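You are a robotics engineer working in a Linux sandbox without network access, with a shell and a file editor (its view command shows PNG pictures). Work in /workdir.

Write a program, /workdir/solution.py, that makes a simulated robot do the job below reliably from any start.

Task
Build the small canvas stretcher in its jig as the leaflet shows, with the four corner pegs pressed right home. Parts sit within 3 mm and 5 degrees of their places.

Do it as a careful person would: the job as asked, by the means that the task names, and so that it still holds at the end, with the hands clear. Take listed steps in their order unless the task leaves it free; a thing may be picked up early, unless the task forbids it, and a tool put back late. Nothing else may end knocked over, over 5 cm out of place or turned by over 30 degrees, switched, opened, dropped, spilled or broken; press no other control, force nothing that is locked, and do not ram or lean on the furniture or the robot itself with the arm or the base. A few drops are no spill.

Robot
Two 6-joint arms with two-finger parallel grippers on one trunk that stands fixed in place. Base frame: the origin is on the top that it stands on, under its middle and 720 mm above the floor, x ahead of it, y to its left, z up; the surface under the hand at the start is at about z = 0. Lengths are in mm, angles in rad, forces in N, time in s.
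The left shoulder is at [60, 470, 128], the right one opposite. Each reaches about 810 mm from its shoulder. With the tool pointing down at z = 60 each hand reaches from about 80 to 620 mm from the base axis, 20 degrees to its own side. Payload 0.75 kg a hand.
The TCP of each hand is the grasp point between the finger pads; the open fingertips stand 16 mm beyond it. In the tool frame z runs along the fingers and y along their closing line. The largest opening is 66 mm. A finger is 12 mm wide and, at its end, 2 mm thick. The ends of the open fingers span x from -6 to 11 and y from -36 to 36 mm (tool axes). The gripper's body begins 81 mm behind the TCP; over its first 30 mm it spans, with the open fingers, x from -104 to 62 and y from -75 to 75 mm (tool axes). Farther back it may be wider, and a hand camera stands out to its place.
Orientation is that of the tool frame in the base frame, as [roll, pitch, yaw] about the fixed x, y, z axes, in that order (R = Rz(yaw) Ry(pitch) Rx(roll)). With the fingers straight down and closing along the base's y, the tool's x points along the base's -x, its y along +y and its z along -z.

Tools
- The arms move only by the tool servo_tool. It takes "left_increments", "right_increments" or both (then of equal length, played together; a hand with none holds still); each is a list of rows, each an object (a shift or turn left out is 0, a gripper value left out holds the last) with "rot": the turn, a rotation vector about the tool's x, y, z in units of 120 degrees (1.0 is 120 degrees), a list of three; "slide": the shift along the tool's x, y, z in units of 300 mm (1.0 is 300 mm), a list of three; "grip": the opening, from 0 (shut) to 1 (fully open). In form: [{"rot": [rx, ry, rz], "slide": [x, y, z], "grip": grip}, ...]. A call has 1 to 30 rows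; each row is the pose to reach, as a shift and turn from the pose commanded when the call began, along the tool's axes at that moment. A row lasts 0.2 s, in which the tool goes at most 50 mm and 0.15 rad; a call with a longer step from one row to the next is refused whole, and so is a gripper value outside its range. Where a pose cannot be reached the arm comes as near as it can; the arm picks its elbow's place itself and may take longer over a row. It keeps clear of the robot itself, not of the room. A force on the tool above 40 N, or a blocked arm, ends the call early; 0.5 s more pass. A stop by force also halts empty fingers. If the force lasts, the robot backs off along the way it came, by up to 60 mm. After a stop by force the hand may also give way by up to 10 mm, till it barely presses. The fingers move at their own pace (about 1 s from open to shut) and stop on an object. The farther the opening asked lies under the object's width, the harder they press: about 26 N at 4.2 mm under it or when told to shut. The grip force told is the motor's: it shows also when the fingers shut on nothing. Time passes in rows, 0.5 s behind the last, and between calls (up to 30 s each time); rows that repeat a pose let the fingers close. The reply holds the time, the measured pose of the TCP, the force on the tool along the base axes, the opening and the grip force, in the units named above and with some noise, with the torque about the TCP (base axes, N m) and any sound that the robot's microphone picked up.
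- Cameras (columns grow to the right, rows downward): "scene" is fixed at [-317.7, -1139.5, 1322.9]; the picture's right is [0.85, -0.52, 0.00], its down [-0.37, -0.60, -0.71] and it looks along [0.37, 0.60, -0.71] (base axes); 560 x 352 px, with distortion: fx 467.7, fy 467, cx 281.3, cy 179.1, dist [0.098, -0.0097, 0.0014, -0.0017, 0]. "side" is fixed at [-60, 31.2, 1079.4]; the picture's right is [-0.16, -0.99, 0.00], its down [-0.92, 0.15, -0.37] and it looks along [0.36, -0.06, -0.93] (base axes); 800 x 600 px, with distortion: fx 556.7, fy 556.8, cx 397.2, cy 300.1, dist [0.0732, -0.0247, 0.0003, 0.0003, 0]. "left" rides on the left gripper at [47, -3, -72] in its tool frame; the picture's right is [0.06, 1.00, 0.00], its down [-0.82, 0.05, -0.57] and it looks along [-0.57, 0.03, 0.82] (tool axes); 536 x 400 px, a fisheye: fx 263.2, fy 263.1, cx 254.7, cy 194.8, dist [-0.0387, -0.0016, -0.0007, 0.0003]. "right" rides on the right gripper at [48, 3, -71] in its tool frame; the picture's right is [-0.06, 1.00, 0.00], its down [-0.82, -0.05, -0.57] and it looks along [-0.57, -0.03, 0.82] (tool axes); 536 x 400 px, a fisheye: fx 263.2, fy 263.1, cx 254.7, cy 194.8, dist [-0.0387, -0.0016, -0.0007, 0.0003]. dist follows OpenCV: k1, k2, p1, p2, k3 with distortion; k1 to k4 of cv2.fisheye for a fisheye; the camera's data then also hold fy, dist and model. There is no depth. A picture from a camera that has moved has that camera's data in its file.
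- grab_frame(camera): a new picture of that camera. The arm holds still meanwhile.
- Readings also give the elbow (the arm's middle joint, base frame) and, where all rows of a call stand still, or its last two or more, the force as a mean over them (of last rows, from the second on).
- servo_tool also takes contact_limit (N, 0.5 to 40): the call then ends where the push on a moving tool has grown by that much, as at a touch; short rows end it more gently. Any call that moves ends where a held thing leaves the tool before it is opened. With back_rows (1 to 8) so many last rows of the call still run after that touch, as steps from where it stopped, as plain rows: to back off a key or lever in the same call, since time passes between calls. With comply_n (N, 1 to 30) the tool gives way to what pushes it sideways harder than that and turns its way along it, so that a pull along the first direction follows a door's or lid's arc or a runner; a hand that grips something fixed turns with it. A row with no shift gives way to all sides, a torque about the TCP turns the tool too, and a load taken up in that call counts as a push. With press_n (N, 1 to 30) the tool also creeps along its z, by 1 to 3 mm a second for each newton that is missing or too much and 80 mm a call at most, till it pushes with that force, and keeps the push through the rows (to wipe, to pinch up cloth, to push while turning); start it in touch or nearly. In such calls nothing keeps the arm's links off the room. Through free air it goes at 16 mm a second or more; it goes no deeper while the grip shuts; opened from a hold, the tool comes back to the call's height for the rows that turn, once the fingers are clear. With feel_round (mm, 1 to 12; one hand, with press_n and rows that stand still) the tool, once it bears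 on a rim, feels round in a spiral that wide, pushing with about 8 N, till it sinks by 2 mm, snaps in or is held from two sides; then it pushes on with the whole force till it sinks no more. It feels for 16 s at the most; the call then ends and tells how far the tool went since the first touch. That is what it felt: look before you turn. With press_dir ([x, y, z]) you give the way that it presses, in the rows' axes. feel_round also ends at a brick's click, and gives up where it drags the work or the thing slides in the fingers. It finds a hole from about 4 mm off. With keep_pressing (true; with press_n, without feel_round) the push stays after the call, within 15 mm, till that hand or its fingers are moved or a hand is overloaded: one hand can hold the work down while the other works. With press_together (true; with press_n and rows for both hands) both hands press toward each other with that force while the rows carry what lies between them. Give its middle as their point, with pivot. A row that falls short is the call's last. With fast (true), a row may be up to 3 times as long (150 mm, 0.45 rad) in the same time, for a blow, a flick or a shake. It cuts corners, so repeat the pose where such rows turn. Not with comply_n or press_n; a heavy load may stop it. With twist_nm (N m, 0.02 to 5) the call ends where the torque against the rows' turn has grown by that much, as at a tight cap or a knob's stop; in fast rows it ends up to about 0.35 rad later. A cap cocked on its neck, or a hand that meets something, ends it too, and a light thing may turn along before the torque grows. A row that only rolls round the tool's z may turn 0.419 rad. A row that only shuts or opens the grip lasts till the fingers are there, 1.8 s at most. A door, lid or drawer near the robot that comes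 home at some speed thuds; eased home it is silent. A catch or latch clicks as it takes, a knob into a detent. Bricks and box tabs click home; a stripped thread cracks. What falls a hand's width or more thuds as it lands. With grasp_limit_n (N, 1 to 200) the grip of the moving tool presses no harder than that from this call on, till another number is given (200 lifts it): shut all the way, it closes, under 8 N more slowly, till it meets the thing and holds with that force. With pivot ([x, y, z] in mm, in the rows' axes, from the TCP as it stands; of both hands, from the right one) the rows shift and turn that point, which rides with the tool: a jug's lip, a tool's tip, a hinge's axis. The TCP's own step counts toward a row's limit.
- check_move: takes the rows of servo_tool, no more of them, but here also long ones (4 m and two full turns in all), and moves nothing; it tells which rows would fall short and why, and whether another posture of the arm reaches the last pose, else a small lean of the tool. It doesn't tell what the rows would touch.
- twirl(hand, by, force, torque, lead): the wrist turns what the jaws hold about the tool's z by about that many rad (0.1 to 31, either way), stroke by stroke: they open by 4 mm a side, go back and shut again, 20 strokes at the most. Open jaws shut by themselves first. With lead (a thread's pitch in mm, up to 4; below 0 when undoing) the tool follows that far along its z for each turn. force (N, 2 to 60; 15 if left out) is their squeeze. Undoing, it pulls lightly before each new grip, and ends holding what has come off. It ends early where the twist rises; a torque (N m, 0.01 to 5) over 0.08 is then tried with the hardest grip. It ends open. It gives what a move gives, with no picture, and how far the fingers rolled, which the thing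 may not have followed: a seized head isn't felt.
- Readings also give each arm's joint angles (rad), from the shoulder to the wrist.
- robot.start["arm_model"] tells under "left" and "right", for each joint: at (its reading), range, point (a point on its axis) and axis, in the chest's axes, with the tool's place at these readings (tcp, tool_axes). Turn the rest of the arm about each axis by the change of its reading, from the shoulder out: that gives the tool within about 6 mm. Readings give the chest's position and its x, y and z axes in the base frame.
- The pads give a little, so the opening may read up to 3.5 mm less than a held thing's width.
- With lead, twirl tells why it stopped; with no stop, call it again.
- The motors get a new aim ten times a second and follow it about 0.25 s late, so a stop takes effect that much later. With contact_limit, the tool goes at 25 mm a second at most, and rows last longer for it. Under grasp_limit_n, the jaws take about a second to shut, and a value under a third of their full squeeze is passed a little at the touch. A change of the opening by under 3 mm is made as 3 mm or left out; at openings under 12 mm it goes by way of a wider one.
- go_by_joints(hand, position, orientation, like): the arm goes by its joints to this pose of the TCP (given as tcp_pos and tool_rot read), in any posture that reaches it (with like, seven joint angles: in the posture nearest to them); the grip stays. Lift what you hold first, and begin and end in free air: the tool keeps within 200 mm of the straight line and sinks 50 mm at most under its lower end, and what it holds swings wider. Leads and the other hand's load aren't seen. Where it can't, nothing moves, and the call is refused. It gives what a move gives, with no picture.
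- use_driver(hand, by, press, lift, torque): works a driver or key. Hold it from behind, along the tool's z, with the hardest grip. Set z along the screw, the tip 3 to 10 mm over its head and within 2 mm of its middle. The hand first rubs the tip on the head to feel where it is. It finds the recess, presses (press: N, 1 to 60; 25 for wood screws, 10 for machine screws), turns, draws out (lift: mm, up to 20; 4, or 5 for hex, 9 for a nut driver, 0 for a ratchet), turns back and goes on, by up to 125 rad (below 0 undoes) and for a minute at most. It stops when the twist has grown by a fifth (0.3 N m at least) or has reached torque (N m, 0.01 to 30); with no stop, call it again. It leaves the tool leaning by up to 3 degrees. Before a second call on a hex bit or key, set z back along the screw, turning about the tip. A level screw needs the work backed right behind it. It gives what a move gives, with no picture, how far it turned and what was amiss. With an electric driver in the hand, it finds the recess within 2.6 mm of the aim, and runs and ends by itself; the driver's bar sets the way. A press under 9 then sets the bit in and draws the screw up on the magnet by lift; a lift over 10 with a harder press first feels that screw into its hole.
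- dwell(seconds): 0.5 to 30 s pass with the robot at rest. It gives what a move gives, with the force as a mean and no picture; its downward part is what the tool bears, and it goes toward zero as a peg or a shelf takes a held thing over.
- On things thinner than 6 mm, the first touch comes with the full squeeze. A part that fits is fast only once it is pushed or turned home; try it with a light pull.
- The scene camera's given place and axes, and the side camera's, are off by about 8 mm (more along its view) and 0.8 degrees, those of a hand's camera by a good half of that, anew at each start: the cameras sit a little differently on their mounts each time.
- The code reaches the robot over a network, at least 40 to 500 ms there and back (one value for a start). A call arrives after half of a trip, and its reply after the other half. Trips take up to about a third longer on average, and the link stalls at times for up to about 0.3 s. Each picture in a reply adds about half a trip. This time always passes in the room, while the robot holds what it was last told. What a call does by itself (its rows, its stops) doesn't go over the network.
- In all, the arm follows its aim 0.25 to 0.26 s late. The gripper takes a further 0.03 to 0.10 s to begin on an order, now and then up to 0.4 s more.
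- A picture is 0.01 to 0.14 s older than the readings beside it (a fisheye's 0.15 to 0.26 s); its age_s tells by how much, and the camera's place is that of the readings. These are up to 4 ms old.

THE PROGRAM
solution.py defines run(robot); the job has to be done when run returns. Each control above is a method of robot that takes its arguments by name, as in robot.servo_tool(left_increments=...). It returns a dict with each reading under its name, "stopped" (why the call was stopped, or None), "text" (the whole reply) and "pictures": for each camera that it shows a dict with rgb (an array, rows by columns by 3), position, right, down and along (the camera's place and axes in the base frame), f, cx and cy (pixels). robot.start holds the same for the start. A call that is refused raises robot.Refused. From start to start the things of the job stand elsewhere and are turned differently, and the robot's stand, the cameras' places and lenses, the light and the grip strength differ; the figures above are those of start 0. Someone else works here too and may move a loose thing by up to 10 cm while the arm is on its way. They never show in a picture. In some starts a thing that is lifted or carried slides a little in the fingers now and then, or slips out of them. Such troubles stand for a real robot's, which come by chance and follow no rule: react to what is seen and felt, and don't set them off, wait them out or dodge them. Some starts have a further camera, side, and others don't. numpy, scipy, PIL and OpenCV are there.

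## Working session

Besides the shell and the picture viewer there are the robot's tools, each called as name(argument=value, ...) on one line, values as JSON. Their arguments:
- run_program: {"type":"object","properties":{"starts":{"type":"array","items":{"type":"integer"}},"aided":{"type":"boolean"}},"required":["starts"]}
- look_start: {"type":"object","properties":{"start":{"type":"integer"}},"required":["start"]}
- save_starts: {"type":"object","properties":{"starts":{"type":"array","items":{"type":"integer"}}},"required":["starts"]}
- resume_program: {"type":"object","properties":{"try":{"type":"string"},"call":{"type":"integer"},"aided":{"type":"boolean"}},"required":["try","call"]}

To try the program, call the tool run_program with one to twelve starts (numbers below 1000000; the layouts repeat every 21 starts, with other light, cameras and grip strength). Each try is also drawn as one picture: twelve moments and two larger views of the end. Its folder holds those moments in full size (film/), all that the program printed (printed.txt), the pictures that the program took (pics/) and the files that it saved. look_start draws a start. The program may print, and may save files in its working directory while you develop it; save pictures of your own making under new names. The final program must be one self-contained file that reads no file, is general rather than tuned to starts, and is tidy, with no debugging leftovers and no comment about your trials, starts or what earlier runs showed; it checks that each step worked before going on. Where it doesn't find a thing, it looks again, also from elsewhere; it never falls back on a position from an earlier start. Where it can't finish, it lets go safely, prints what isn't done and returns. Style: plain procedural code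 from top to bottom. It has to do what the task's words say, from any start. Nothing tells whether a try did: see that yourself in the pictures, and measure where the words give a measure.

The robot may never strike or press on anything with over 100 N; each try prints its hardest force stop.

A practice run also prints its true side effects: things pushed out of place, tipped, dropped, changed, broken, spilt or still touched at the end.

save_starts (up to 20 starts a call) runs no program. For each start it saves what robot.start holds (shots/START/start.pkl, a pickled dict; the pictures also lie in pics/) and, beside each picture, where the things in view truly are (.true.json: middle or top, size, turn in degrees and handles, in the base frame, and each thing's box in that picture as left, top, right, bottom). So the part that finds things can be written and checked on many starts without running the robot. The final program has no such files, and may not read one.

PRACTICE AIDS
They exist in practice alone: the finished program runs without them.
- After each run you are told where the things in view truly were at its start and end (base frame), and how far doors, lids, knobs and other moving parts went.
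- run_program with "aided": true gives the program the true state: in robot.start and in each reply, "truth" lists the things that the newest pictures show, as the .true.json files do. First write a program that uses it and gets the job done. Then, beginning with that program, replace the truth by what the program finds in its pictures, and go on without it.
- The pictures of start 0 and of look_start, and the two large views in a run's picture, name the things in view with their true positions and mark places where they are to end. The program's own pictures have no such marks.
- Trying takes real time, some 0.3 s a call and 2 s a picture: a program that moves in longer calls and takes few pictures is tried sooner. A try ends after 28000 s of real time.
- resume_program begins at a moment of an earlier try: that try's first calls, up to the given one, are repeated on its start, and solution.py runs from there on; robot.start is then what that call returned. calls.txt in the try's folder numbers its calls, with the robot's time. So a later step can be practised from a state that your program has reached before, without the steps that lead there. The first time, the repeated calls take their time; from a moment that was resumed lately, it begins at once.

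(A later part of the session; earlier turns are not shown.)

```bash
cd /workdir; cat src/g_plan.py
```

```text
# ---------------------------------------------------------------- keeping clear

# The hand as convex solids in tool axes: the fingers with the gap between them; boxes for rail, wrist and both cameras.
FINGER_PLANES = unit(np.array([(1, 0, 0.364), (-1, 0, 0.364), (0, 1, 0.436), (0, -1, 0.436),
                               (1, 0, 0), (-1, 0, 0), (0, 1, 0), (0, -1, 0), (0, 0, 1), (0, 0, -1)]))
BODY_BOXES = np.array([[(-28, -75, -105), (26, 75, -81)], [(-44, -44, -235), (44, 44, -105)],
                       [(-110, -36, -146), (-40, 36, -100)], [(36, -14, -88), (60, 14, -66)]])
BODY_CORNERS = np.array([(x, y, z) for low, high in BODY_BOXES for x in (low[0], high[0]) for y in (low[1], high[1])
                         for z in (low[2], high[2])])
HAND_CORNERS = np.r_[BODY_CORNERS[:8], BODY_CORNERS[16:], [(0, 0, 16), (0, -60, -30), (0, 60, -30)]]
BODY_MARGIN = 6.0
HOVER = 55.0
ROOMY = 22.0
PAD = np.array([2.5, 0, 12])


def grid_points(xs, ys, zs):
    return np.stack(np.meshgrid(xs, ys, zs), -1).reshape(-1, 3).astype(float)


def column(middle, radius, z0, z1):
    """Points on the side and the top of an upright cylinder."""
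    rings = [(radius, z) for z in np.arange(z1, z0, -12)] + [(r, z1) for r in np.arange(radius, 0, -14)]
    return np.array([(middle[0] + r * np.cos(a), middle[1] + r * np.sin(a), z) for r, z in rings
                     for a in np.linspace(0, 2 * np.pi, int(r / 2) + 2)])


def room_points(jig, leaflet):
    """Points on what stands round the work: the leaflet, the wall and its sill, the paint pots, the robot itself."""
    x, y = jig[:2, 3]
    stand = np.r_[grid_points([0], np.linspace(-215, 215, 36), np.arange(0, 275, 9)),
                  grid_points(np.arange(0, 190, 12), (-215, 215), np.arange(0, 275, 12))]
    stand += np.outer(stand[:, 2], (0.725, 0, 0)) + (x + 161, y + leaflet, 0)
    along = np.arange(-700, 700, 20)
    found = [stand, grid_points([x + 355], along, np.arange(0, 500, 20)), grid_points(x + np.arange(295, 355, 20), along, [250, 275, 300, 325]),
             grid_points(x + np.arange(-110, 300, 14), y + np.arange(588, 760, 14), [40, 60, 80]),
             column((0, 0), 52, 0, 55), column((0, 0), 29, 55, 200), column((-30, 0), 45, 200, 500)]
    found += [column((x + ahead, y + 541), 24, 0, 58) for ahead in (-87, -7)]
    for shoulder in SHOULDER.values():
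        found += [column(shoulder, 108, 0, 72), column(shoulder, 68, 72, 170)]
    return np.concatenate(found)


def skin_points(kind):
    """Points on a part's edges and all over its upward faces."""
    found = [KIT[kind]["points"][::2]]
    for corners, _, z1, _ in KIT[kind]["prisms"]:
        low, high = np.min(corners, 0), np.max(corners, 0)
        found.append(grid_points(np.arange(low[0] + 3, high[0], 7), np.arange(low[1] + 3, high[1], 7), [z1]))
    if kind == "peg":
        found += [KIT[kind]["points"][::4] * (1, 1, share) for share in (0.2, 0.6)]
    found = np.concatenate(found)
    return found[distance_to(dict(kind=kind, pose=np.eye(4)), found) < 0.5]


SKIN = {kind: skin_points(kind) for kind in KIT}


def obstacles(scene, without=None):
    return np.concatenate([scene["room"]] + [carry(thing["pose"], SKIN[thing["kind"]])
                                            for thing in scene["things"] if thing is not without])


def box_gap(points, low, high):
    return np.maximum(low - points, points - high).max(1).min(initial=99)


def clearance(T, opening, cloud, load=None):
    """The least room round the hand at this pose, and round its load (kind, pose in the tool), among a cloud of points."""
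    near = carry(inverse(T), cloud[(np.abs(cloud - carry(T, (0, 0, -70))) < 230).all(1)])
    half = opening / 2 + 1.9
    offsets = (FINGER_PLANES * [(7.5, 0, 16), (-2.5, 0, 16), (0, half, 16), (0, -half, 16), (32, 0, 0), (-34, 0, 0),
                                (0, half + 28, 0), (0, -half - 28, 0), (0, 0, 14), (0, 0, -81)]).sum(1)
    room = (near @ FINGER_PLANES.T - offsets).max(1).min(initial=99)
    body = min(carry(T, BODY_CORNERS)[:, 2].min(), *[box_gap(near, low, high) for low, high in BODY_BOXES])
    room = min(room, body - BODY_MARGIN)
    if load is not None:
        points = KIT[load[0]]["points"]
        room = min(room, box_gap(carry(inverse(load[1]), near), points.min(0), points.max(0)), carry(T @ load[1], points[::8])[:, 2].min())
    return room


def raised(T, height):
    return pose((0, 0, height)) @ T


def strain(arm, T):
    """How awkward a tool pose (or each of many) is for an arm; endless where it is out of reach."""
    q = joints_for(arm["hand"], T) - arm["offset"]
    _, _, elbow, roll, pitch, spin = np.abs(np.moveaxis(q, -1, 0))
    cost = 4 * np.maximum(0, 0.8 - elbow) + 3 * np.maximum(0, 0.6 - pitch) + 0.3 * roll + 0.05 * spin + np.maximum(0, spin - 2.6)
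    return np.where(((q > JOINT_RANGE[0]) & (q < JOINT_RANGE[1])).all(-1), cost, np.inf)


def above(scene, arm, T, height, least=HOVER):
    """The tool pose this high over T, or as high as the arm reaches and has room."""
    cloud = obstacles(scene, arm["load"])
    while height > least and (strain(arm, raised(T, height)) == np.inf or clearance(raised(T, height), arm["opening"], cloud) < 12):
        height -= 5
    return raised(T, max(height, least))


def widest(scene, T, least):
    """How far the fingers have room to open at this pose."""
    cloud = obstacles(scene)
    return next((opening for opening in np.arange(FULL_OPENING, least, -8) if clearance(T, opening, cloud) > 10), least)


def robot_allows(robot, arm, path):
    """Whether the robot's own check lets the tool go along these true joints."""
    path = np.array(path)[np.unique(np.linspace(0, len(path) - 1, 30).astype(int))]
    reply = robot.check_move(**{arm["hand"] + "_increments": rows_for(arm, aim_for(arm, path))})
    return "fall short" not in reply["text"]


def robot_reaches(robot, arm, T):
    """Whether the robot's own check lets the tool come down to this pose, with some millimetres to spare."""
    inward, centreward = (np.r_[7 * unit(spot - T[:2, 3]), -2] for spot in (SHOULDER[arm["hand"]][:2], (0, 0)))
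    poses = np.array([raised(T, HOVER)] + [pose(shift) @ T for shift in (-inward, centreward, inward)])
    ends = joints_for(arm["hand"], poses)
    path = np.r_[np.linspace(joints_now(arm), ends[0], 12)[1:], ends[1:]]
    text = robot.check_move(**{arm["hand"] + "_increments": rows_for(arm, aim_for(arm, path))})["text"]
    short = re.search(r"fall short: rows? ([\d, ]+)", text)
    LOG("CHECK", text[:130]) if short else None
    return not short or ("no clear posture" not in text and int(short[1].split(",")[0]) < 10)


def into_the_open(arm, q, room_at):
    """Joints from q along the straight line that best leads the hand out of a tight spot; only q if it is in none."""
    if room_at(q) >= ROOMY:
        return [q]
    start, least, best = tool_pose(arm["hand"], q), np.inf, None
    for way in unit(grid_points((-1, 0, 1), (0, -1, 1), (1, 0, -1))):
        path, cost = [q], 0
        while way.any() and cost < least:
            T = pose(10 * len(path) * way) @ start
            path.append(joints_for(arm["hand"], T))
            want = ROOMY - room_at(path[-1])
            cost += np.inf if strain(arm, T) == np.inf or len(path) > 20 else 10 + max(want, 0) ** 2
            if want <= 0 and cost < least:
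                least, best = cost, path
    if best is None:
        raise Setback(f"no clear way for the {arm['hand']} arm")
    return best


def plan_way(arm, start, end, opening, cloud, load=None):
    """Ways of the joints from start to end that keep the hand and its load clear: straight, or round by other points."""
    hand = arm["hand"]

    def room_at(q):
        T = tool_pose(hand, q)
        return min(clearance(T, opening, cloud, load), carry(T, (0, 0, 16))[2])

    out, back = into_the_open(arm, start, room_at), into_the_open(arm, end, room_at)
    start, end, chance = out[-1], back[-1], np.random.default_rng(0)
    vias = [start + chance.uniform(0, 1) * (end - start) + chance.normal(0, chance.uniform(0.3, 1.3), 6) * (0.25, 0.25, 0.25, 0.1, 0.25, 0.8)
            for _ in range(400)]
    drawn_in = [np.r_[q[0], np.array((-0.25, 1.65)) + arm["offset"][1:3], q[3:]] for q in (start, end)]
    routes = [[start, end], [start, *drawn_in, end]] + [[start, via, end] for via in vias + drawn_in
                                                        if ((via - arm["offset"] > JOINT_RANGE[0]) & (via - arm["offset"] < JOINT_RANGE[1])).all()]
    routes.sort(key=lambda route: np.linalg.norm(np.diff(route, axis=0) * (3, 3, 3, 1, 1, 0.7), axis=1).sum())
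    first, last = 0.7 * room_at(start), 0.7 * room_at(end)
    for widening, route in itertools.product((1.5, 0), routes):
        path = [q for a, b in zip(route, route[1:]) for q in np.linspace(a, b, int(np.abs(b - a) @ (18, 14, 12, 7, 7, 6)) + 2)[1:]]
        steps = np.arange(len(path))
        needs = np.minimum(np.minimum(first + widening * steps, last + widening * steps[::-1]), 32 if load else 20)
        if all(room_at(path[k]) > needs[k] for k in (*steps[len(path) // 2::5], *steps)):
            yield out[1:] + path + back[-2::-1]


# ---------------------------------------------------------------- choosing how to move a part

NAME = dict(long="long bar", short="short bar", cross="cross bar", peg="corner peg", brace="brace")
EASY = 3.5


def places_in_jig(kind):
    """Where the leaflet wants the parts of a kind, in the jig's axes."""
    corners = [(a, b) for a in (1, -1) for b in (1, -1)]
    return dict(long=[flat(105 * a, 0, 12, np.pi / 2) for a in (1, -1)], short=[flat(0, 135 * b, 12) for b in (1, -1)],
                cross=[flat(0, 0, 12)], peg=[flat(105 * a, 135 * b, 30) for a, b in corners],
                brace=[flat(75 * a, 105 * b, 30, np.arctan2(b, a) - np.pi / 2) for a, b in corners])[kind]


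def alike(kind, T):
    """All poses that put a part of this kind in the same place as T does."""
    spins = np.arange(0, 360, dict(peg=20 if abs(T[2, 2]) > 0.7 else 360, brace=360).get(kind, 180)) * DEG
    ends = (0, np.pi) if kind == "peg" else (0,)
    return [T @ pose(axes=about_z(spin) @ about_y(end)) for spin in spins for end in ends]


def grasp_at(point, width, tip, heading, lean, roll=0):
    """(cost, tool pose, width) for fingers that straddle a point, their lowest corner at height tip; angles in degrees."""
    T = pose(axes=downward(heading * DEG, lean * DEG) @ turn((roll * DEG, 0, 0)))
    corners = carry(T, [(x, side * (width / 2 + 6), 16) for x in (7.5, -2.5) for side in (-1, 1)])
    T[:3, 3] = np.r_[point[:2] - carry(T, PAD)[:2], tip - corners[:, 2].min()]
    return abs(lean) / 30 + abs(roll) / 5, T, width


def grasps_for(thing):
    """Ways to take a thing where it is: (cost, tool pose, its width between the fingers)."""
    kind, T = thing["kind"], thing["pose"]
    if is_lying(thing):
        along, tip = np.arctan2(T[1, 2], T[0, 2]) / DEG, T[2, 3] - 4.5
        found = [(abs(shift) / 20 - abs(lean) / 40, grasp_at(carry(T, (0, 0, shift)), 10, tip, along + flip, lean, roll))
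                 for shift in (0, -6, 6, -12, 12) for flip in (0, 180) for lean in (0, 15, -15, 30, -30, -40, 45) for roll in (0, -14, 14)]
        found += [(0.5 + abs(shift) / 2, grasp_at(T[:3, 3] + shift * np.cross(UP, T[:3, 2]), 36, tip, along + flip, lean))
                  for shift in (0, -4, 4) for flip in (90, 270) for lean in range(-30, 46, 15)]
    elif kind == "peg":
        found = [(0, grasp_at(T[:3, 3], 10, T[2, 3] + 5, heading, lean)) for heading in range(0, 360, 20) for lean in (0, 12, -12, 25, -25)]
    else:
        shifts = dict(long=(-26, 26, -42, 42), short=(0, -20, 20), cross=(0, -20, 20, -40, 40), brace=(0, -14, 14, -26, 26))[kind]
        found = [(abs(shift) / 30, grasp_at(np.array([shift, 0]), 2 * HALF[kind][1], 1 if roll else 3, flip, lean, roll))
                 for shift in shifts for flip in (0, 180) for lean in (0, 10, -10, 20, -20, 30, -30, 42, -42) for roll in (0, -10, 10)]
        found = [(extra, (cost, T @ tool, width)) for extra, (cost, tool, width) in found]
    return [(extra + cost, tool, width) for extra, (cost, tool, width) in found]


def grip_after(thing, tool, width):
    """A thing's pose in the tool once the fingers have shut on it, squared it and centred it."""
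    grip = inverse(tool) @ thing["pose"]
    across = grip[:3, 1]
    if thing["kind"] == "peg":
        across = grip[:3, 2] if width > 20 else unit((0, 1, 0) - grip[1, 2] * grip[:3, 2])
    grip = pose(PAD, turn(np.cross(across, (0, np.sign(across[1]), 0)))) @ pose(-PAD) @ grip
    return pose((0, -grip[1, 3], 0)) @ grip


def opening_for(T, width, cloud):
    """The widest useful opening for coming down to this pose or leaving it, and the room that is left; or None."""
    for gap in (9, 6, 4, 2.5) if clearance(T, width + 5, cloud) > 1.9 else ():
        room = min(gap, *[clearance(raised(T, height), width + 2 * gap, cloud) for height in (0, 12, 30, 60)])
        if room > min(gap, 4) - 0.6:
            return width + 2 * gap, room
    return None


def reach_cost(arm, T):
    """The cost of coming down to tool poses: their strain, and more near the robot or where the like has failed before."""
    corners = HAND_CORNERS @ np.swapaxes(T[..., :3, :3], -1, -2) + T[..., None, :3, 3]
    base = np.hypot(np.linalg.norm(corners[..., :2] - SHOULDER[arm["hand"]][:2], axis=-1), np.maximum(corners[..., 2] - 40, 0))
    tight = np.maximum(150 - base, 75 - np.linalg.norm(corners[..., :2], axis=-1)).max(-1)
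    cost = strain(arm, T) + 0.3 * strain(arm, raised(T, HOVER)) + np.where(tight < 42, np.maximum(tight, 0) / 10, np.inf)
    for failed, penalty in arm["failed"]:
        cost = cost + np.where(np.abs((T - failed) * (70, 70, 70, 1)).max((-1, -2)) < 10, penalty, 0)
    return cost


def planner_for(thing, arms, cloud):
    """A function that gives the best move of a thing to one of some goals, with the tool no steeper than told; or None."""
    holder = [arm for arm in arms if arm["load"] is thing]
    if holder:
        arms, grasps = holder, [(0, thing["pose"] @ inverse(holder[0]["grip"]), holder[0]["width"])]
        pick_costs, room = np.zeros((1, 1)), {0: (holder[0]["width"], 9)}
    else:
        grasps, room = grasps_for(thing), {}
        pick_costs = np.array([reach_cost(arm, np.array([tool for _, tool, _ in grasps])) for arm in arms]) + [cost for cost, _, _ in grasps]
    hands = np.array([inverse(grip_after(thing, tool, width)) for _, tool, width in grasps])
    usable = np.isfinite(pick_costs)

    def best(goals, steepest):
        ends, moves = np.array([T for goal in goals for T in alike(thing["kind"], goal)]), []
        side, number, end = np.nonzero(usable[..., None] & (hands[:, :3, 2] @ ends[:, 2, :3].T < -np.cos(steepest)))
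        puts, costs = ends[end] @ hands[number], pick_costs[side, number]
        for k, arm in enumerate(arms):
            costs[side == k] += reach_cost(arm, puts[side == k])
        tried = 0
        for k in np.argsort(costs)[:np.isfinite(costs).sum()]:
            _, pick, width = grasps[number[k]]
            if number[k] not in room:
                room[number[k]] = opening_for(pick, width, cloud)
                usable[:, number[k]] &= bool(room[number[k]])
            if room[number[k]]:
                (opening, gap), leaving, tried = room[number[k]], opening_for(puts[k], width, cloud), tried + 1
                if leaving:
                    moves.append(dict(thing=thing, arm=arms[side[k]], pick=pick, put=puts[k], goal=ends[end[k]], width=width, opening=opening,
                                      leaving=leaving[0], cost=costs[k] + 0.3 * (12 - min(gap, 6) - min(leaving[1], 6))))
                if len(moves) == 3 or tried == 60:
                    break
        return cheapest(moves)

    return best


def cheapest(moves):
    return min((move for move in moves if move), key=lambda move: move["cost"], default=None)


def open_places(scene, kind):
    places = [scene["things"][0]["pose"] @ place for place in places_in_jig(kind)]
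    taken = [thing["pose"][:3, 3] for thing in scene["things"] if thing["kind"] == kind and thing.get("seated")]
    return [place for place in places if all(np.linalg.norm(place[:3, 3] - spot) > 10 for spot in taken)]


def lies_in(thing, place):
    """Whether a part is down in this place of the jig; a peg may still stand proud."""
    off = min((step_of(inverse(T) @ thing["pose"]) for T in alike(thing["kind"], place)), key=lambda step: np.linalg.norm(step[3:]))
    if thing["kind"] == "peg":
        return np.linalg.norm(off[:2]) < 3.5 and abs(off[2]) < 14 and np.linalg.norm(off[3:5]) < 12 * DEG
    return np.linalg.norm(off[:2]) < 6 and abs(off[2]) < 2.7 and np.abs(off[3:] / (4, 1.6 * 150 / HALF[thing["kind"]][0], 4)).max() < DEG


def stopovers(scene, thing, cloud, lying):
    """Free places (cost, pose) where a part can wait for a new grasp, on the table or the cross bar; the best first."""
    kind, jig = thing["kind"], scene["things"][0]["pose"]
    spots = grid_points(np.arange(60, 600, 40), jig[1, 3] + np.arange(-480, 481, 40), [0])
    if kind != "peg":
        poses = [flat(*spot, yaw) for spot in spots for yaw in np.arange(0, 360 if kind == "brace" else 180, 45) * DEG]
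    elif lying:
        poses = [lying_peg(x, y, np.arctan2(y - 470 * np.sign(y), x - 60)) for x, y, _ in spots]
    else:
        poses = [flat(x, y, 18) for x, y, _ in spots]
    near = cKDTree(np.r_[cloud[cloud[:, 2] < 70, :2], carry(thing["pose"], SKIN[kind])[:, :2]])
    outlines = np.array([carry(T, KIT[kind]["points"][::12]) for T in poses])
    gaps = near.query(outlines[..., :2], distance_upper_bound=70)[0].min(1)
    gaps[~on_table(jig, outlines - (0, 30, 0)).all(1)] = 0
    found = [(max(0, 70 - gap) / 40, T) for gap, T in zip(gaps, poses) if gap > 22]
    if not open_places(scene, "cross") and not lying:
        tops = dict(peg=[flat(x, 0, 48) for x in (-100, -60, -20, 20)], brace=[flat(-20, 0, 30, yaw) for yaw in (0, np.pi)])
        found += [(0.3, jig @ T) for T in tops.get(kind, []) if distance_to(dict(kind=kind, pose=raised(jig @ T, 4)), cloud).min() > 3]
    aims = np.array([thing["pose"][:2, 3]] if lying else [place[:2, 3] for place in open_places(scene, kind)])
    return sorted(((cost + np.linalg.norm(aims - T[:2, 3], axis=1).min() / 400, T) for cost, T in found), key=lambda item: item[0])


def best_move(scene, thing, cloud, stops):
    """The first move of the best way to seat a thing with so many stopovers at most, and the cost of all of it; or None."""
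    plan, places = planner_for(thing, scene["arms"], cloud), open_places(scene, thing["kind"])
    direct = plan([place for place in places if lies_in(thing, place)] or places, (26 if thing["kind"] == "peg" else 43) * DEG)
    moves = [dict(direct, seating=True)] if direct else []
    if stops and not (direct and direct["cost"] < EASY):
        staged = ((cost, plan([T], 63 * DEG)) for cost, T in stopovers(scene, thing, cloud, stops > 1 and thing["kind"] == "peg"))
        for cost, move in itertools.islice((pair for pair in staged if pair[1]), 25):
            onward = best_move(scene, dict(kind=thing["kind"], pose=move["goal"]), cloud, stops - 1)
            if onward:
                moves.append(dict(move, seating=False, cost=move["cost"] + cost + 1 + onward["cost"]))
            if len(moves) >= (1 if stops > 1 else 8):
                break
    return cheapest(moves)


def forget(scene, thing):
    """Strike a thing off the list of what is known; it will be looked for."""
    scene["things"] = [other for other in scene["things"] if other is not thing]
    scene["lost"].append(thing)


def move_aside(scene, hemmed):
    """A move that takes a loose neighbour of one of these parts to a stopover; or None."""
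    for other in scene["things"]:
        if (not other.get("seated") and other["kind"] != "block"
                and any(other is not thing and distance_to(other, hull_points(thing)).min() < 30 for thing in hemmed)):
            cloud = obstacles(scene, other)
            plan = planner_for(other, scene["arms"], cloud)
            move = next(filter(None, (plan([T], 63 * DEG) for _, T in stopovers(scene, other, cloud, True))), None)
            if move:
                return dict(move, seating=False)
    return None


def next_move(scene, kind):
    """The next move for this kind of part: into the jig if that can be done well, else to where it can be taken anew.

    A part in the hand comes first, then one that lies on the jig.
    """
    held = [arm["load"] for arm in scene["arms"] if arm["load"]]
    if held and held[0]["kind"] != kind:
        raise Setback(f"the {NAME[held[0]['kind']]} is not needed yet")
    loose = [thing for thing in scene["things"] if thing["kind"] == kind and not thing.get("seated")]
    on_jig = [thing for thing in loose if distance_to(scene["things"][0], hull_points(thing) * (1, 1, 0)).min() < 0.5]
    for things, stops in itertools.product([held] if held else [on_jig, loose], (0, 1, 2)):
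        move = cheapest(best_move(scene, thing, obstacles(scene, thing), stops) for thing in things)
        if move and (stops or move["cost"] < EASY):
            return move
    move = None if held else move_aside(scene, loose)
    if move:
        return move
    for thing in [] if held else loose:
        forget(scene, thing)
    raise Setback(f"no way was found to take a {NAME[kind]}" if loose else f"a {NAME[kind]} was not found")
```

```bash
cd /workdir; cat src/h_look.py src/i_pick.py
```

```text
# ---------------------------------------------------------------- moving about and looking

SURE = 0.6


def over_table(arm, swing, radius, z, spin=0.0, lean=0.0):
    """A tool pose at this radius from the arm's shoulder, swung (degrees) from straight ahead toward the other arm."""
    inward = -DEG if arm["hand"] == "left" else DEG
    place = SHOULDER[arm["hand"]] * (1, 1, 0) + about_z(swing * inward) @ (radius, 0, z)
    return pose(place, downward((swing + spin) * inward, lean * DEG))


def load_of(arm):
    return (arm["load"]["kind"], arm["grip"]) if arm["load"] else None


def is_holding(arm):
    return arm["width"] - 4 < arm["opening"] < arm["width"] + 2.5


def check_hold(arm):
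    if not is_holding(arm):
        raise Setback("the part is not in the fingers")


def make_room(robot, scene, arm):
    for other in scene["arms"]:
        if other is not arm and not other["parked"]:
            park(robot, scene, other)


def travel(robot, scene, arm, T, opening=None):
    """Take the hand through free air to this pose, after parking the other one."""
    make_room(robot, scene, arm)
    arm["parked"] = False
    cross_over(robot, scene, arm, T, opening)


def cross_over(robot, scene, arm, T, opening):
    cloud, widest = obstacles(scene, arm["load"]), max(arm["opening"], opening or 0)
    for path in itertools.islice(plan_way(arm, joints_now(arm), joints_for(arm["hand"], T), widest, cloud, load_of(arm)), 8):
        if robot_allows(robot, arm, path):
            follow(robot, arm, path, 0.7 if arm["load"] else 0.85, opening)
            return
    raise Setback(f"no clear way for the {arm['hand']} arm")


def park(robot, scene, arm):
    cross_over(robot, scene, arm, over_table(arm, 0, 270, 240), None)
    arm["parked"] = True


def take_view(robot, arm):
    view = make_view(robot.grab_frame(camera=arm["hand"])["pictures"][arm["hand"]])
    view.update(read=arm["read"], opening=arm["opening"])
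    return place_view(arm, view)


def place_view(arm, view):
    """Give a view its camera's pose, as far as the arm is known by now."""
    mark_room(view, arm["mount"], view["opening"])
    view.update(camera=tool_pose(arm["hand"], view["read"] + arm["offset"]) @ arm["mount"],
                spread=camera_spread(arm, view["read"], arm["doubt"]))
    return view


def get_bearings(robot, scene, arm):
    """Find where the arm's camera sits, where the jig is, and how far off the arm's joints read."""
    for swing, radius, spin in ((58, 400, 0), (45, 400, 10), (70, 380, -10), (58, 330, 0), (50, 410, 60), (66, 400, -60)):
        travel(robot, scene, arm, over_table(arm, swing, radius, 250, spin, -10), 28)
        narrow = take_view(robot, arm)
        set_fingers(robot, arm, FULL_OPENING)
        view = take_view(robot, arm)
        arm["mount"] = fit_mount(arm["drawn_mount"], [narrow, view])
        found = search_jig(place_view(arm, view), view["camera"])
        if found:
            break
    else:
        raise Setback("the jig was not found")
    note_sight(arm, view, found[1], found[0], found[2])
    jig = dict(kind="jig", pose=calibrate([arm], found[0]), seated=True)
    side = 1 if arm["hand"] == "left" else -1
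    for x, y, z, heading, lean in ((50, 110, 125, -147, 0), (-115, 20, 125, 23, 0), (-15, 20, 115, -60, 22)):
        T = pose(carry(jig["pose"], (x, y * side, z)), downward(heading * side * DEG, lean * DEG))
        while strain(arm, T) > 1.5:
            T[:2, 3] += 15 * unit(SHOULDER[arm["hand"]][:2] - T[:2, 3])
        travel(robot, scene, arm, T)
        settle(robot, arm, T)
        view = take_view(robot, arm)
        camera, _, shares, weight = fit_view(view, view["camera"], view["spread"], [jig], {0: None}, (12, 12, 8, 5, 3, 2))
        LOG("bearing", arm["hand"], shares, view=view)
        if shares[0][1] > 0.7:
            note_sight(arm, view, camera, jig["pose"], weight)
            jig["pose"] = calibrate([arm], jig["pose"])
    return jig


def survey_views(robot, scene, arm, jig, round_number):
    """Pictures of an arm's side of the table; each later round takes them from somewhere else."""
    chance, views, cloud = np.random.default_rng(round_number), [], obstacles(scene)
    far = jig[0, 3] + 80
    stands = [(58, 390, 250, 0, -12), (95, 220, 250, 0, -15), (42, 290, 240, 0, -15), (5, 250, 250, 0, -15), (22, far, 230, 0, -10)]
    for stand in stands:
        for _ in range(30):
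            T = over_table(arm, *(stand + min(round_number, 1) * chance.uniform((-14, -50, -70, -60, -5), (14, 70, 0, 60, 15))))
            if strain(arm, T) < 2 and clearance(T, FULL_OPENING, cloud) > 30:
                travel(robot, scene, arm, T, FULL_OPENING)
                views.append(take_view(robot, arm))
                break
    return views


def set_up(robot, scene):
    """Learn both arms, the jig and the room, and find the parts."""
    arms, views = scene["arms"], []
    for arm in arms[::-1]:
        jig = get_bearings(robot, scene, arm)
        scene["room"] = room_points(jig["pose"], 40)
        views += [(arm, view) for view in survey_views(robot, scene, arm, jig["pose"], 0)]
    jig["pose"] = calibrate(arms, jig["pose"])
    views = [place_view(arm, view) for arm, view in views]
    things = [jig] + find_timber(views, [jig], [14])
    scene.update(things=things + find_pegs(views, things, [0], []), room=room_points(jig["pose"], find_leaflet(views, jig["pose"])))
    LOG("found", [(t["kind"], t["pose"][:3, 3].round()) for t in scene["things"]], find_leaflet(views, jig["pose"]), [a["offset"] / DEG for a in arms])


def close_views(robot, scene, spot):
    """Two pictures from near a spot, by the arm that gets there best."""
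    chance, cloud, views = np.random.default_rng(len(scene["lost"]) + 100 * scene["rounds"]), obstacles(scene), []
    stands = [pose((*chance.normal(spot[:2], 30), 150), downward(chance.uniform(-np.pi, np.pi), chance.uniform(-0.5, 0.5))) for _ in range(100)]
    stands = np.array([T for T in stands if clearance(T, FULL_OPENING, cloud) > 25]).reshape(-1, 4, 4)
    arm = min(scene["arms"], key=lambda arm: np.minimum(reach_cost(arm, stands), 3).sum())
    for T in stands[reach_cost(arm, stands) < 2.5][:2]:
        travel(robot, scene, arm, T, FULL_OPENING)
        views.append(take_view(robot, arm))
    return views


def anchor(view, fixed):
    """Put right the camera's pose in a view that shows the jig."""
    camera, _, shares, weight = fit_view(view, view["camera"], view["spread"], fixed, dict.fromkeys(range(len(fixed))), (10, 6, 3, 2))
    if shares[0][0] > 60 and shares[0][1] > 0.6:
        view.update(camera=camera, spread=np.linalg.inv(np.linalg.inv(view["spread"]) + weight) + np.diag(CAMERA_PLAY ** 2))


def likely_spots(scene, lost):
    """Guesses (score, thing) at where a part may be that was let go: right under where it was, or in a seat near that."""
    kind, (x, y, _), heights = lost["kind"], lost["pose"][:3, 3], height_map(scene["things"])
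    guesses = [(0.8, dict(kind=kind, pose=raised(place, 4 * (kind == "peg")), perched=True))
               for place in open_places(scene, kind) if np.hypot(*(place[:2, 3] - (x, y))) < 40]
    if kind == "peg":
        return guesses + [(0.75, dict(kind=kind, pose=flat(x, y, max(height_at(heights, np.array([x, y])), 0) + 18)))]
    return guesses + [(0.75, come_to_rest(kind, x, y, yaw_of(lost["pose"]), heights))]


def take_stock(robot, scene):
    """Look over the table anew: forget what is no longer in its place, and find what is missing."""
    things, jig = scene["things"], scene["things"][0]
    sought = {thing["kind"]: thing for thing in scene["lost"] if thing["kind"] in short_of(things) and thing["kind"] != "block"}
    views = [view for thing in sought.values() for view in close_views(robot, scene, thing["pose"][:3, 3])]
    views += [view for arm in scene["arms"] for view in survey_views(robot, scene, arm, jig["pose"], scene["rounds"])]
    for view in views:
        anchor(view, [thing for thing in things if thing.get("seated")])
    for thing in things:
        if not thing.get("seated") and thing["kind"] != "peg" and best_views(thing, views) and judge(thing, things, views) < 0.55:
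            for moved in things:
                if moved is thing or (moved["kind"] == "peg" and distance_to(thing, moved["pose"][:3, 3]) < 8):
                    forget(scene, moved)
    doubts = [thing["pose"][:2, 3] for thing in scene["lost"] if thing["kind"] == "peg"]
    before = len(scene["things"])
    scene["things"] += accept([guess for thing in sought.values() for guess in likely_spots(scene, thing)], views, scene["things"])
    scene["things"] += find_timber(views, scene["things"], [14, 28, 42])
    scene["things"] += find_pegs(views, scene["things"], [0, 12, 30], doubts)
    LOG("stock", [(t["kind"], t["pose"][:3, 3].round()) for t in sought.values()], "->", [(t["kind"], t["pose"][:3, 3].round()) for t in scene["things"][before:]])
    scene["rounds"] = scene["rounds"] + 1 if short_of(scene["things"]) else 0


def grip_spread(arm, grip):
    """The covariance of a load's pose: it may have shifted along the fingers' faces and swung between them."""
    own = (1.5, 0.5, 0.7, 0.01, 0.015, 0.01) if arm["load"]["kind"] == "peg" else (3, 0.7, 2, 0.025, 0.06, 0.025)
    axes = block_diag(grip[:3, :3], grip[:3, :3])
    return axes.T @ np.diag(own) ** 2 @ axes


def sureness(thing, shares):
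    """One figure for how well a thing fits a picture, lengthwise and crosswise; the glossy pegs are let off lightly."""
    count, share, crosswise = shares
    return (share + 0.15 if thing["kind"] == "peg" else min(share, crosswise + 0.15)) * (count >= 5)


def observe(scene, arm, view, thing, spread, reaches):
    """Fit a thing, loose or in the hand, with the jig and what is seated in it as landmarks, and say how surely.

    If the picture bears them out, puts right the thing's pose and the hand's.
    """
    if thing is arm["load"]:
        thing["pose"] = view["camera"] @ inverse(arm["mount"]) @ arm["grip"]
    things, spreads = [thing] + neighbours(scene["things"], thing), {0: spread}
    for number, other in enumerate(things):
        if number and other.get("seated"):
            spreads[number] = None if other["kind"] == "jig" else resting_spread(other, 0.4, 0.003)
        elif number and distance_to(other, thing["pose"][:3, 3]) < 70:
            spreads[number] = resting_spread(other, 3, 0.03)
    camera, poses, shares, _ = fit_view(view, view["camera"], view["spread"], things, spreads, reaches, 0 if thing is arm["load"] else None)
    LOG("observe", thing["kind"], " ".join("%s:%d/%.2f/%.2f" % (things[n]["kind"][:2], *s) for n, s in shares.items() if s[0] > 20 or n == 0), "cam", step_of(inverse(view["camera"]) @ camera) * D6, "thing", step_of(inverse(thing["pose"]) @ poses[0]) * D6, view=view)
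    if sureness(thing, shares[0]) >= SURE:
        tool = camera @ inverse(arm["mount"])
        arm["local"] = joints_for(arm["hand"], tool) - view["read"] - arm["offset"]
        for number in spreads:
            if things[number].get("seated"):
                things[number]["seen"] = poses[number]
            elif sureness(things[number], shares[number]) >= SURE:
                things[number]["pose"] = poses[number]
        if thing is arm["load"]:
            arm["grip"] = inverse(tool) @ thing["pose"]
    return sureness(thing, shares[0])


def search_grip(scene, arm, view):
    """The load's pose in the tool that fits the picture best, of many ways it may have slid and swung; the old one in doubt."""
    thing, tool, fits = arm["load"], tool_now(arm), []
    axis = np.eye(3)[2 if thing["kind"] == "peg" else 0]
    for swing, slide in itertools.product((0, 8, -8, 16, -16, 26, -26, 38, -38, 52, -52, 68, -68, 85, -85), (0, 7, -7, 16, -16)):
        grip = pose(PAD, about_y(swing * DEG)) @ pose(-PAD) @ arm["taken"] @ pose(slide * axis)
        things = [dict(thing, pose=tool @ grip)] + neighbours(scene["things"], thing)
        _, poses, shares, _ = fit_view(view, tool @ arm["mount"], view["spread"], things, {0: grip_spread(arm, grip)}, (8, 5, 3, 2), 0)
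        score = 0.5 + (sureness(thing, shares[0]) - 0.5) * shares[0][0] / (shares[0][0] + 12)
        fits.append((score - 0.1 * bool(fits) - np.sqrt(abs(swing)) / 60 - abs(slide) / 120, inverse(tool) @ poses[0]))
    LOG("LOAD SEARCH", fits[0][0], max(fit[0] for fit in fits), step_of(inverse(arm["taken"]) @ max(fits, key=lambda fit: fit[0])[1]) * D6)
    return max(fits, key=lambda fit: fit[0])[1]


def look_at_load(robot, scene, arm):
    """See how the load sits in the fingers, even if it has slid or swung in them, and where the hand is."""
    check_hold(arm)
    view, thing = take_view(robot, arm), arm["load"]
    arm["grip"] = arm["taken"]
    if observe(scene, arm, view, thing, grip_spread(arm, arm["grip"]), (8, 5, 3, 2)) < 0.72:
        arm["grip"] = arm["taken"] = search_grip(scene, arm, view)
        if observe(scene, arm, view, thing, grip_spread(arm, arm["grip"]), (8, 5, 3, 2)) < SURE:
            raise Setback(f"the {NAME[thing['kind']]} is not seen in the fingers")


def look_at_resting(robot, scene, arm, thing, doubt):
    """Whether a thing rests within about so many millimetres of where it is thought to be; puts its pose right."""
    spread = resting_spread(thing, doubt, (0.03 if is_lying(thing) else 0.01) * doubt)
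    return observe(scene, arm, take_view(robot, arm), thing, spread, (14, 10, 6, 3, 2)) >= SURE


# ---------------------------------------------------------------- taking a part and setting it down

def radius_of(arm):
    return np.linalg.norm(tool_now(arm)[:2, 3] - SHOULDER[arm["hand"]][:2])


def dip(robot, arm, depth):
    """Lower the tool by the shoulder alone: friction holds the other joints just as they are."""
    aims = np.tile(arm["aim"], (int(depth / 2) + 4, 1))
    aims[:, 1] = resting_aim(arm)[1] + DRAG[1] + np.minimum(np.arange(len(aims)) * 2, depth) / radius_of(arm)
    play(robot, arm, aims)


def load_miss(arm, goal):
    """How far the load is from a goal: its shift and turn along the base's axes."""
    T = tool_now(arm) @ arm["grip"]
    return np.r_[T[:3, 3] - goal[:3, 3], turn_of(T[:3, :3] @ goal[:3, :3].T)]


def way_out(scene, arm, T):
    """The least level shift of the tool that takes its load from under the rim of the arm's base."""
    axis, load = SHOULDER[arm["hand"]][:2], dict(kind=arm["load"]["kind"], pose=T @ arm["grip"])
    cloud = obstacles(scene, arm["load"])
    cloud = cloud[np.linalg.norm(cloud[:, :2] - axis, axis=1) > 110]
    for length, heading in itertools.product(range(0, 70, 8), np.arange(24) * np.pi / 12):
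        shift = about_z(heading) @ (length, 0, 0)
        if (np.linalg.norm((hull_points(load) + shift)[:, :2] - axis, axis=1).min() > 130
                and (not length or clearance(pose(shift) @ T, arm["opening"], cloud, load_of(arm)) > 3)):
            return shift
    return np.zeros(3)


def pick(robot, scene, move):
    """From over a part: look at it, take it and lift it."""
    thing, arm = move["thing"], move["arm"]
    relative = inverse(thing["pose"]) @ move["pick"]
    if not look_at_resting(robot, scene, arm, thing, 4):
        forget(scene, thing)
        raise Setback(f"a {NAME[thing['kind']]} is not where it was")
    target = thing["pose"] @ relative
    go_straight(robot, arm, raised(target, 24), 0.4, move["opening"])
    settle(robot, arm, raised(target, 24), 2)
    go_straight(robot, arm, target, 0.2)
    LOG("at grasp", tool_now(arm)[:3, 3] - target[:3, 3], arm["force"])
    if tool_now(arm)[2, 3] > target[2, 3] + 0.8:
        dip(robot, arm, tool_now(arm)[2, 3] - target[2, 3])
    if tool_now(arm)[2, 3] > target[2, 3] + 4:
        raise Setback(f"the fingers do not get down round the {NAME[thing['kind']]}")
    arm.update(width=move["width"], mishaps=0)
    set_fingers(robot, arm, 0)
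    LOG("closed", tool_now(arm)[:3, 3] - target[:3, 3], arm["force"], arm["opening"])
    check_hold(arm)
    arm["grip"] = arm["taken"] = grip_after(thing, tool_now(arm), move["width"])
    arm["load"] = thing
    shift = way_out(scene, arm, raised(target, 8))
    if shift.any():
        LOG("WAY OUT", shift)
        go_straight(robot, arm, raised(target, 8), 0.1)
        target = pose(shift) @ target
        go_straight(robot, arm, raised(target, 8), 0.15)
    go_straight(robot, arm, raised(target, 25), 0.15)
    go_straight(robot, arm, above(scene, arm, target, 95))
    LOG("lifted", arm["force"], arm["opening"])
    look_at_load(robot, scene, arm)


def carry_over(robot, scene, arm, goal, entry):
    """Carry the load to high over its goal, and see that it can still be put there; gives the opening for letting go."""
    travel(robot, scene, arm, above(scene, arm, goal @ inverse(arm["grip"]), entry + 60))
    look_at_load(robot, scene, arm)
    put, cloud = goal @ inverse(arm["grip"]), obstacles(scene, arm["load"])
    if clearance(put, arm["width"] + 2, cloud) < 0 or strain(arm, put) == np.inf:
        raise Setback(f"the {NAME[arm['load']['kind']]} has shifted too far in the fingers")
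    return (opening_for(put, arm["width"], cloud) or [arm["width"] + 5])[0]


def let_go(robot, scene, arm, opening):
    """Stop pushing, open the fingers and draw the hand up clear."""
    play(robot, arm, [resting_aim(arm)] * 2)
    set_fingers(robot, arm, opening)
    arm["load"] = None
    start = tool_now(arm)
    go_straight(robot, arm, raised(start, 25), 0.2)
    go_straight(robot, arm, raised(start, HOVER))
    set_fingers(robot, arm, widest(scene, tool_now(arm), opening))


def touch_down(robot, arm, goal):
    """Lower the load until what is under it holds the hand up."""
    for _ in range(8):
        height = load_miss(arm, goal)[2]
        depth = np.clip(height + 4, 4, 14)
        dip(robot, arm, depth)
        LOG("set down", load_miss(arm, goal) * D6, arm["force"])
        if load_miss(arm, goal)[2] > height - depth + 2.5:
            break


def set_down(robot, scene, arm, goal):
    """Rest the load at a stopover."""
    thing = arm["load"]
    leaving = carry_over(robot, scene, arm, goal, 10)
    for height in (25, 9):
        go_straight(robot, arm, raised(goal, height) @ inverse(arm["grip"]), 0.3)
        settle(robot, arm, raised(goal, height) @ inverse(arm["grip"]))
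        look_at_load(robot, scene, arm)
    touch_down(robot, arm, goal)
    thing.update(pose=pose(load_miss(arm, goal)[:3] * (1, 1, 0)) @ goal, perched=False)
    let_go(robot, scene, arm, leaving)
    if not look_at_resting(robot, scene, arm, thing, 3):
        forget(scene, thing)
        raise Setback(f"the {NAME[thing['kind']]} did not stay where it was put")


def lay_aside(robot, scene, arm):
    """Put the load on a free spot of the table by feel alone."""
    thing = arm["load"]
    cloud = obstacles(scene, thing)
    plan = planner_for(thing, [arm], cloud)
    spots = [T for lying in (True, False) for _, T in stopovers(scene, thing, cloud, lying)]
    move = next(filter(None, (plan([T], 63 * DEG) for T in spots)), None)
    goal = move["goal"] if move else tool_now(arm) @ arm["grip"]
    if move:
        travel(robot, scene, arm, above(scene, arm, move["put"], 70))
        go_straight(robot, arm, raised(move["put"], 25), 0.2)
    touch_down(robot, arm, goal if move else raised(goal, -goal[2, 3]))
    thing["pose"] = tool_now(arm) @ arm["grip"]
    forget(scene, thing)
    let_go(robot, scene, arm, arm["width"] + 12)
```

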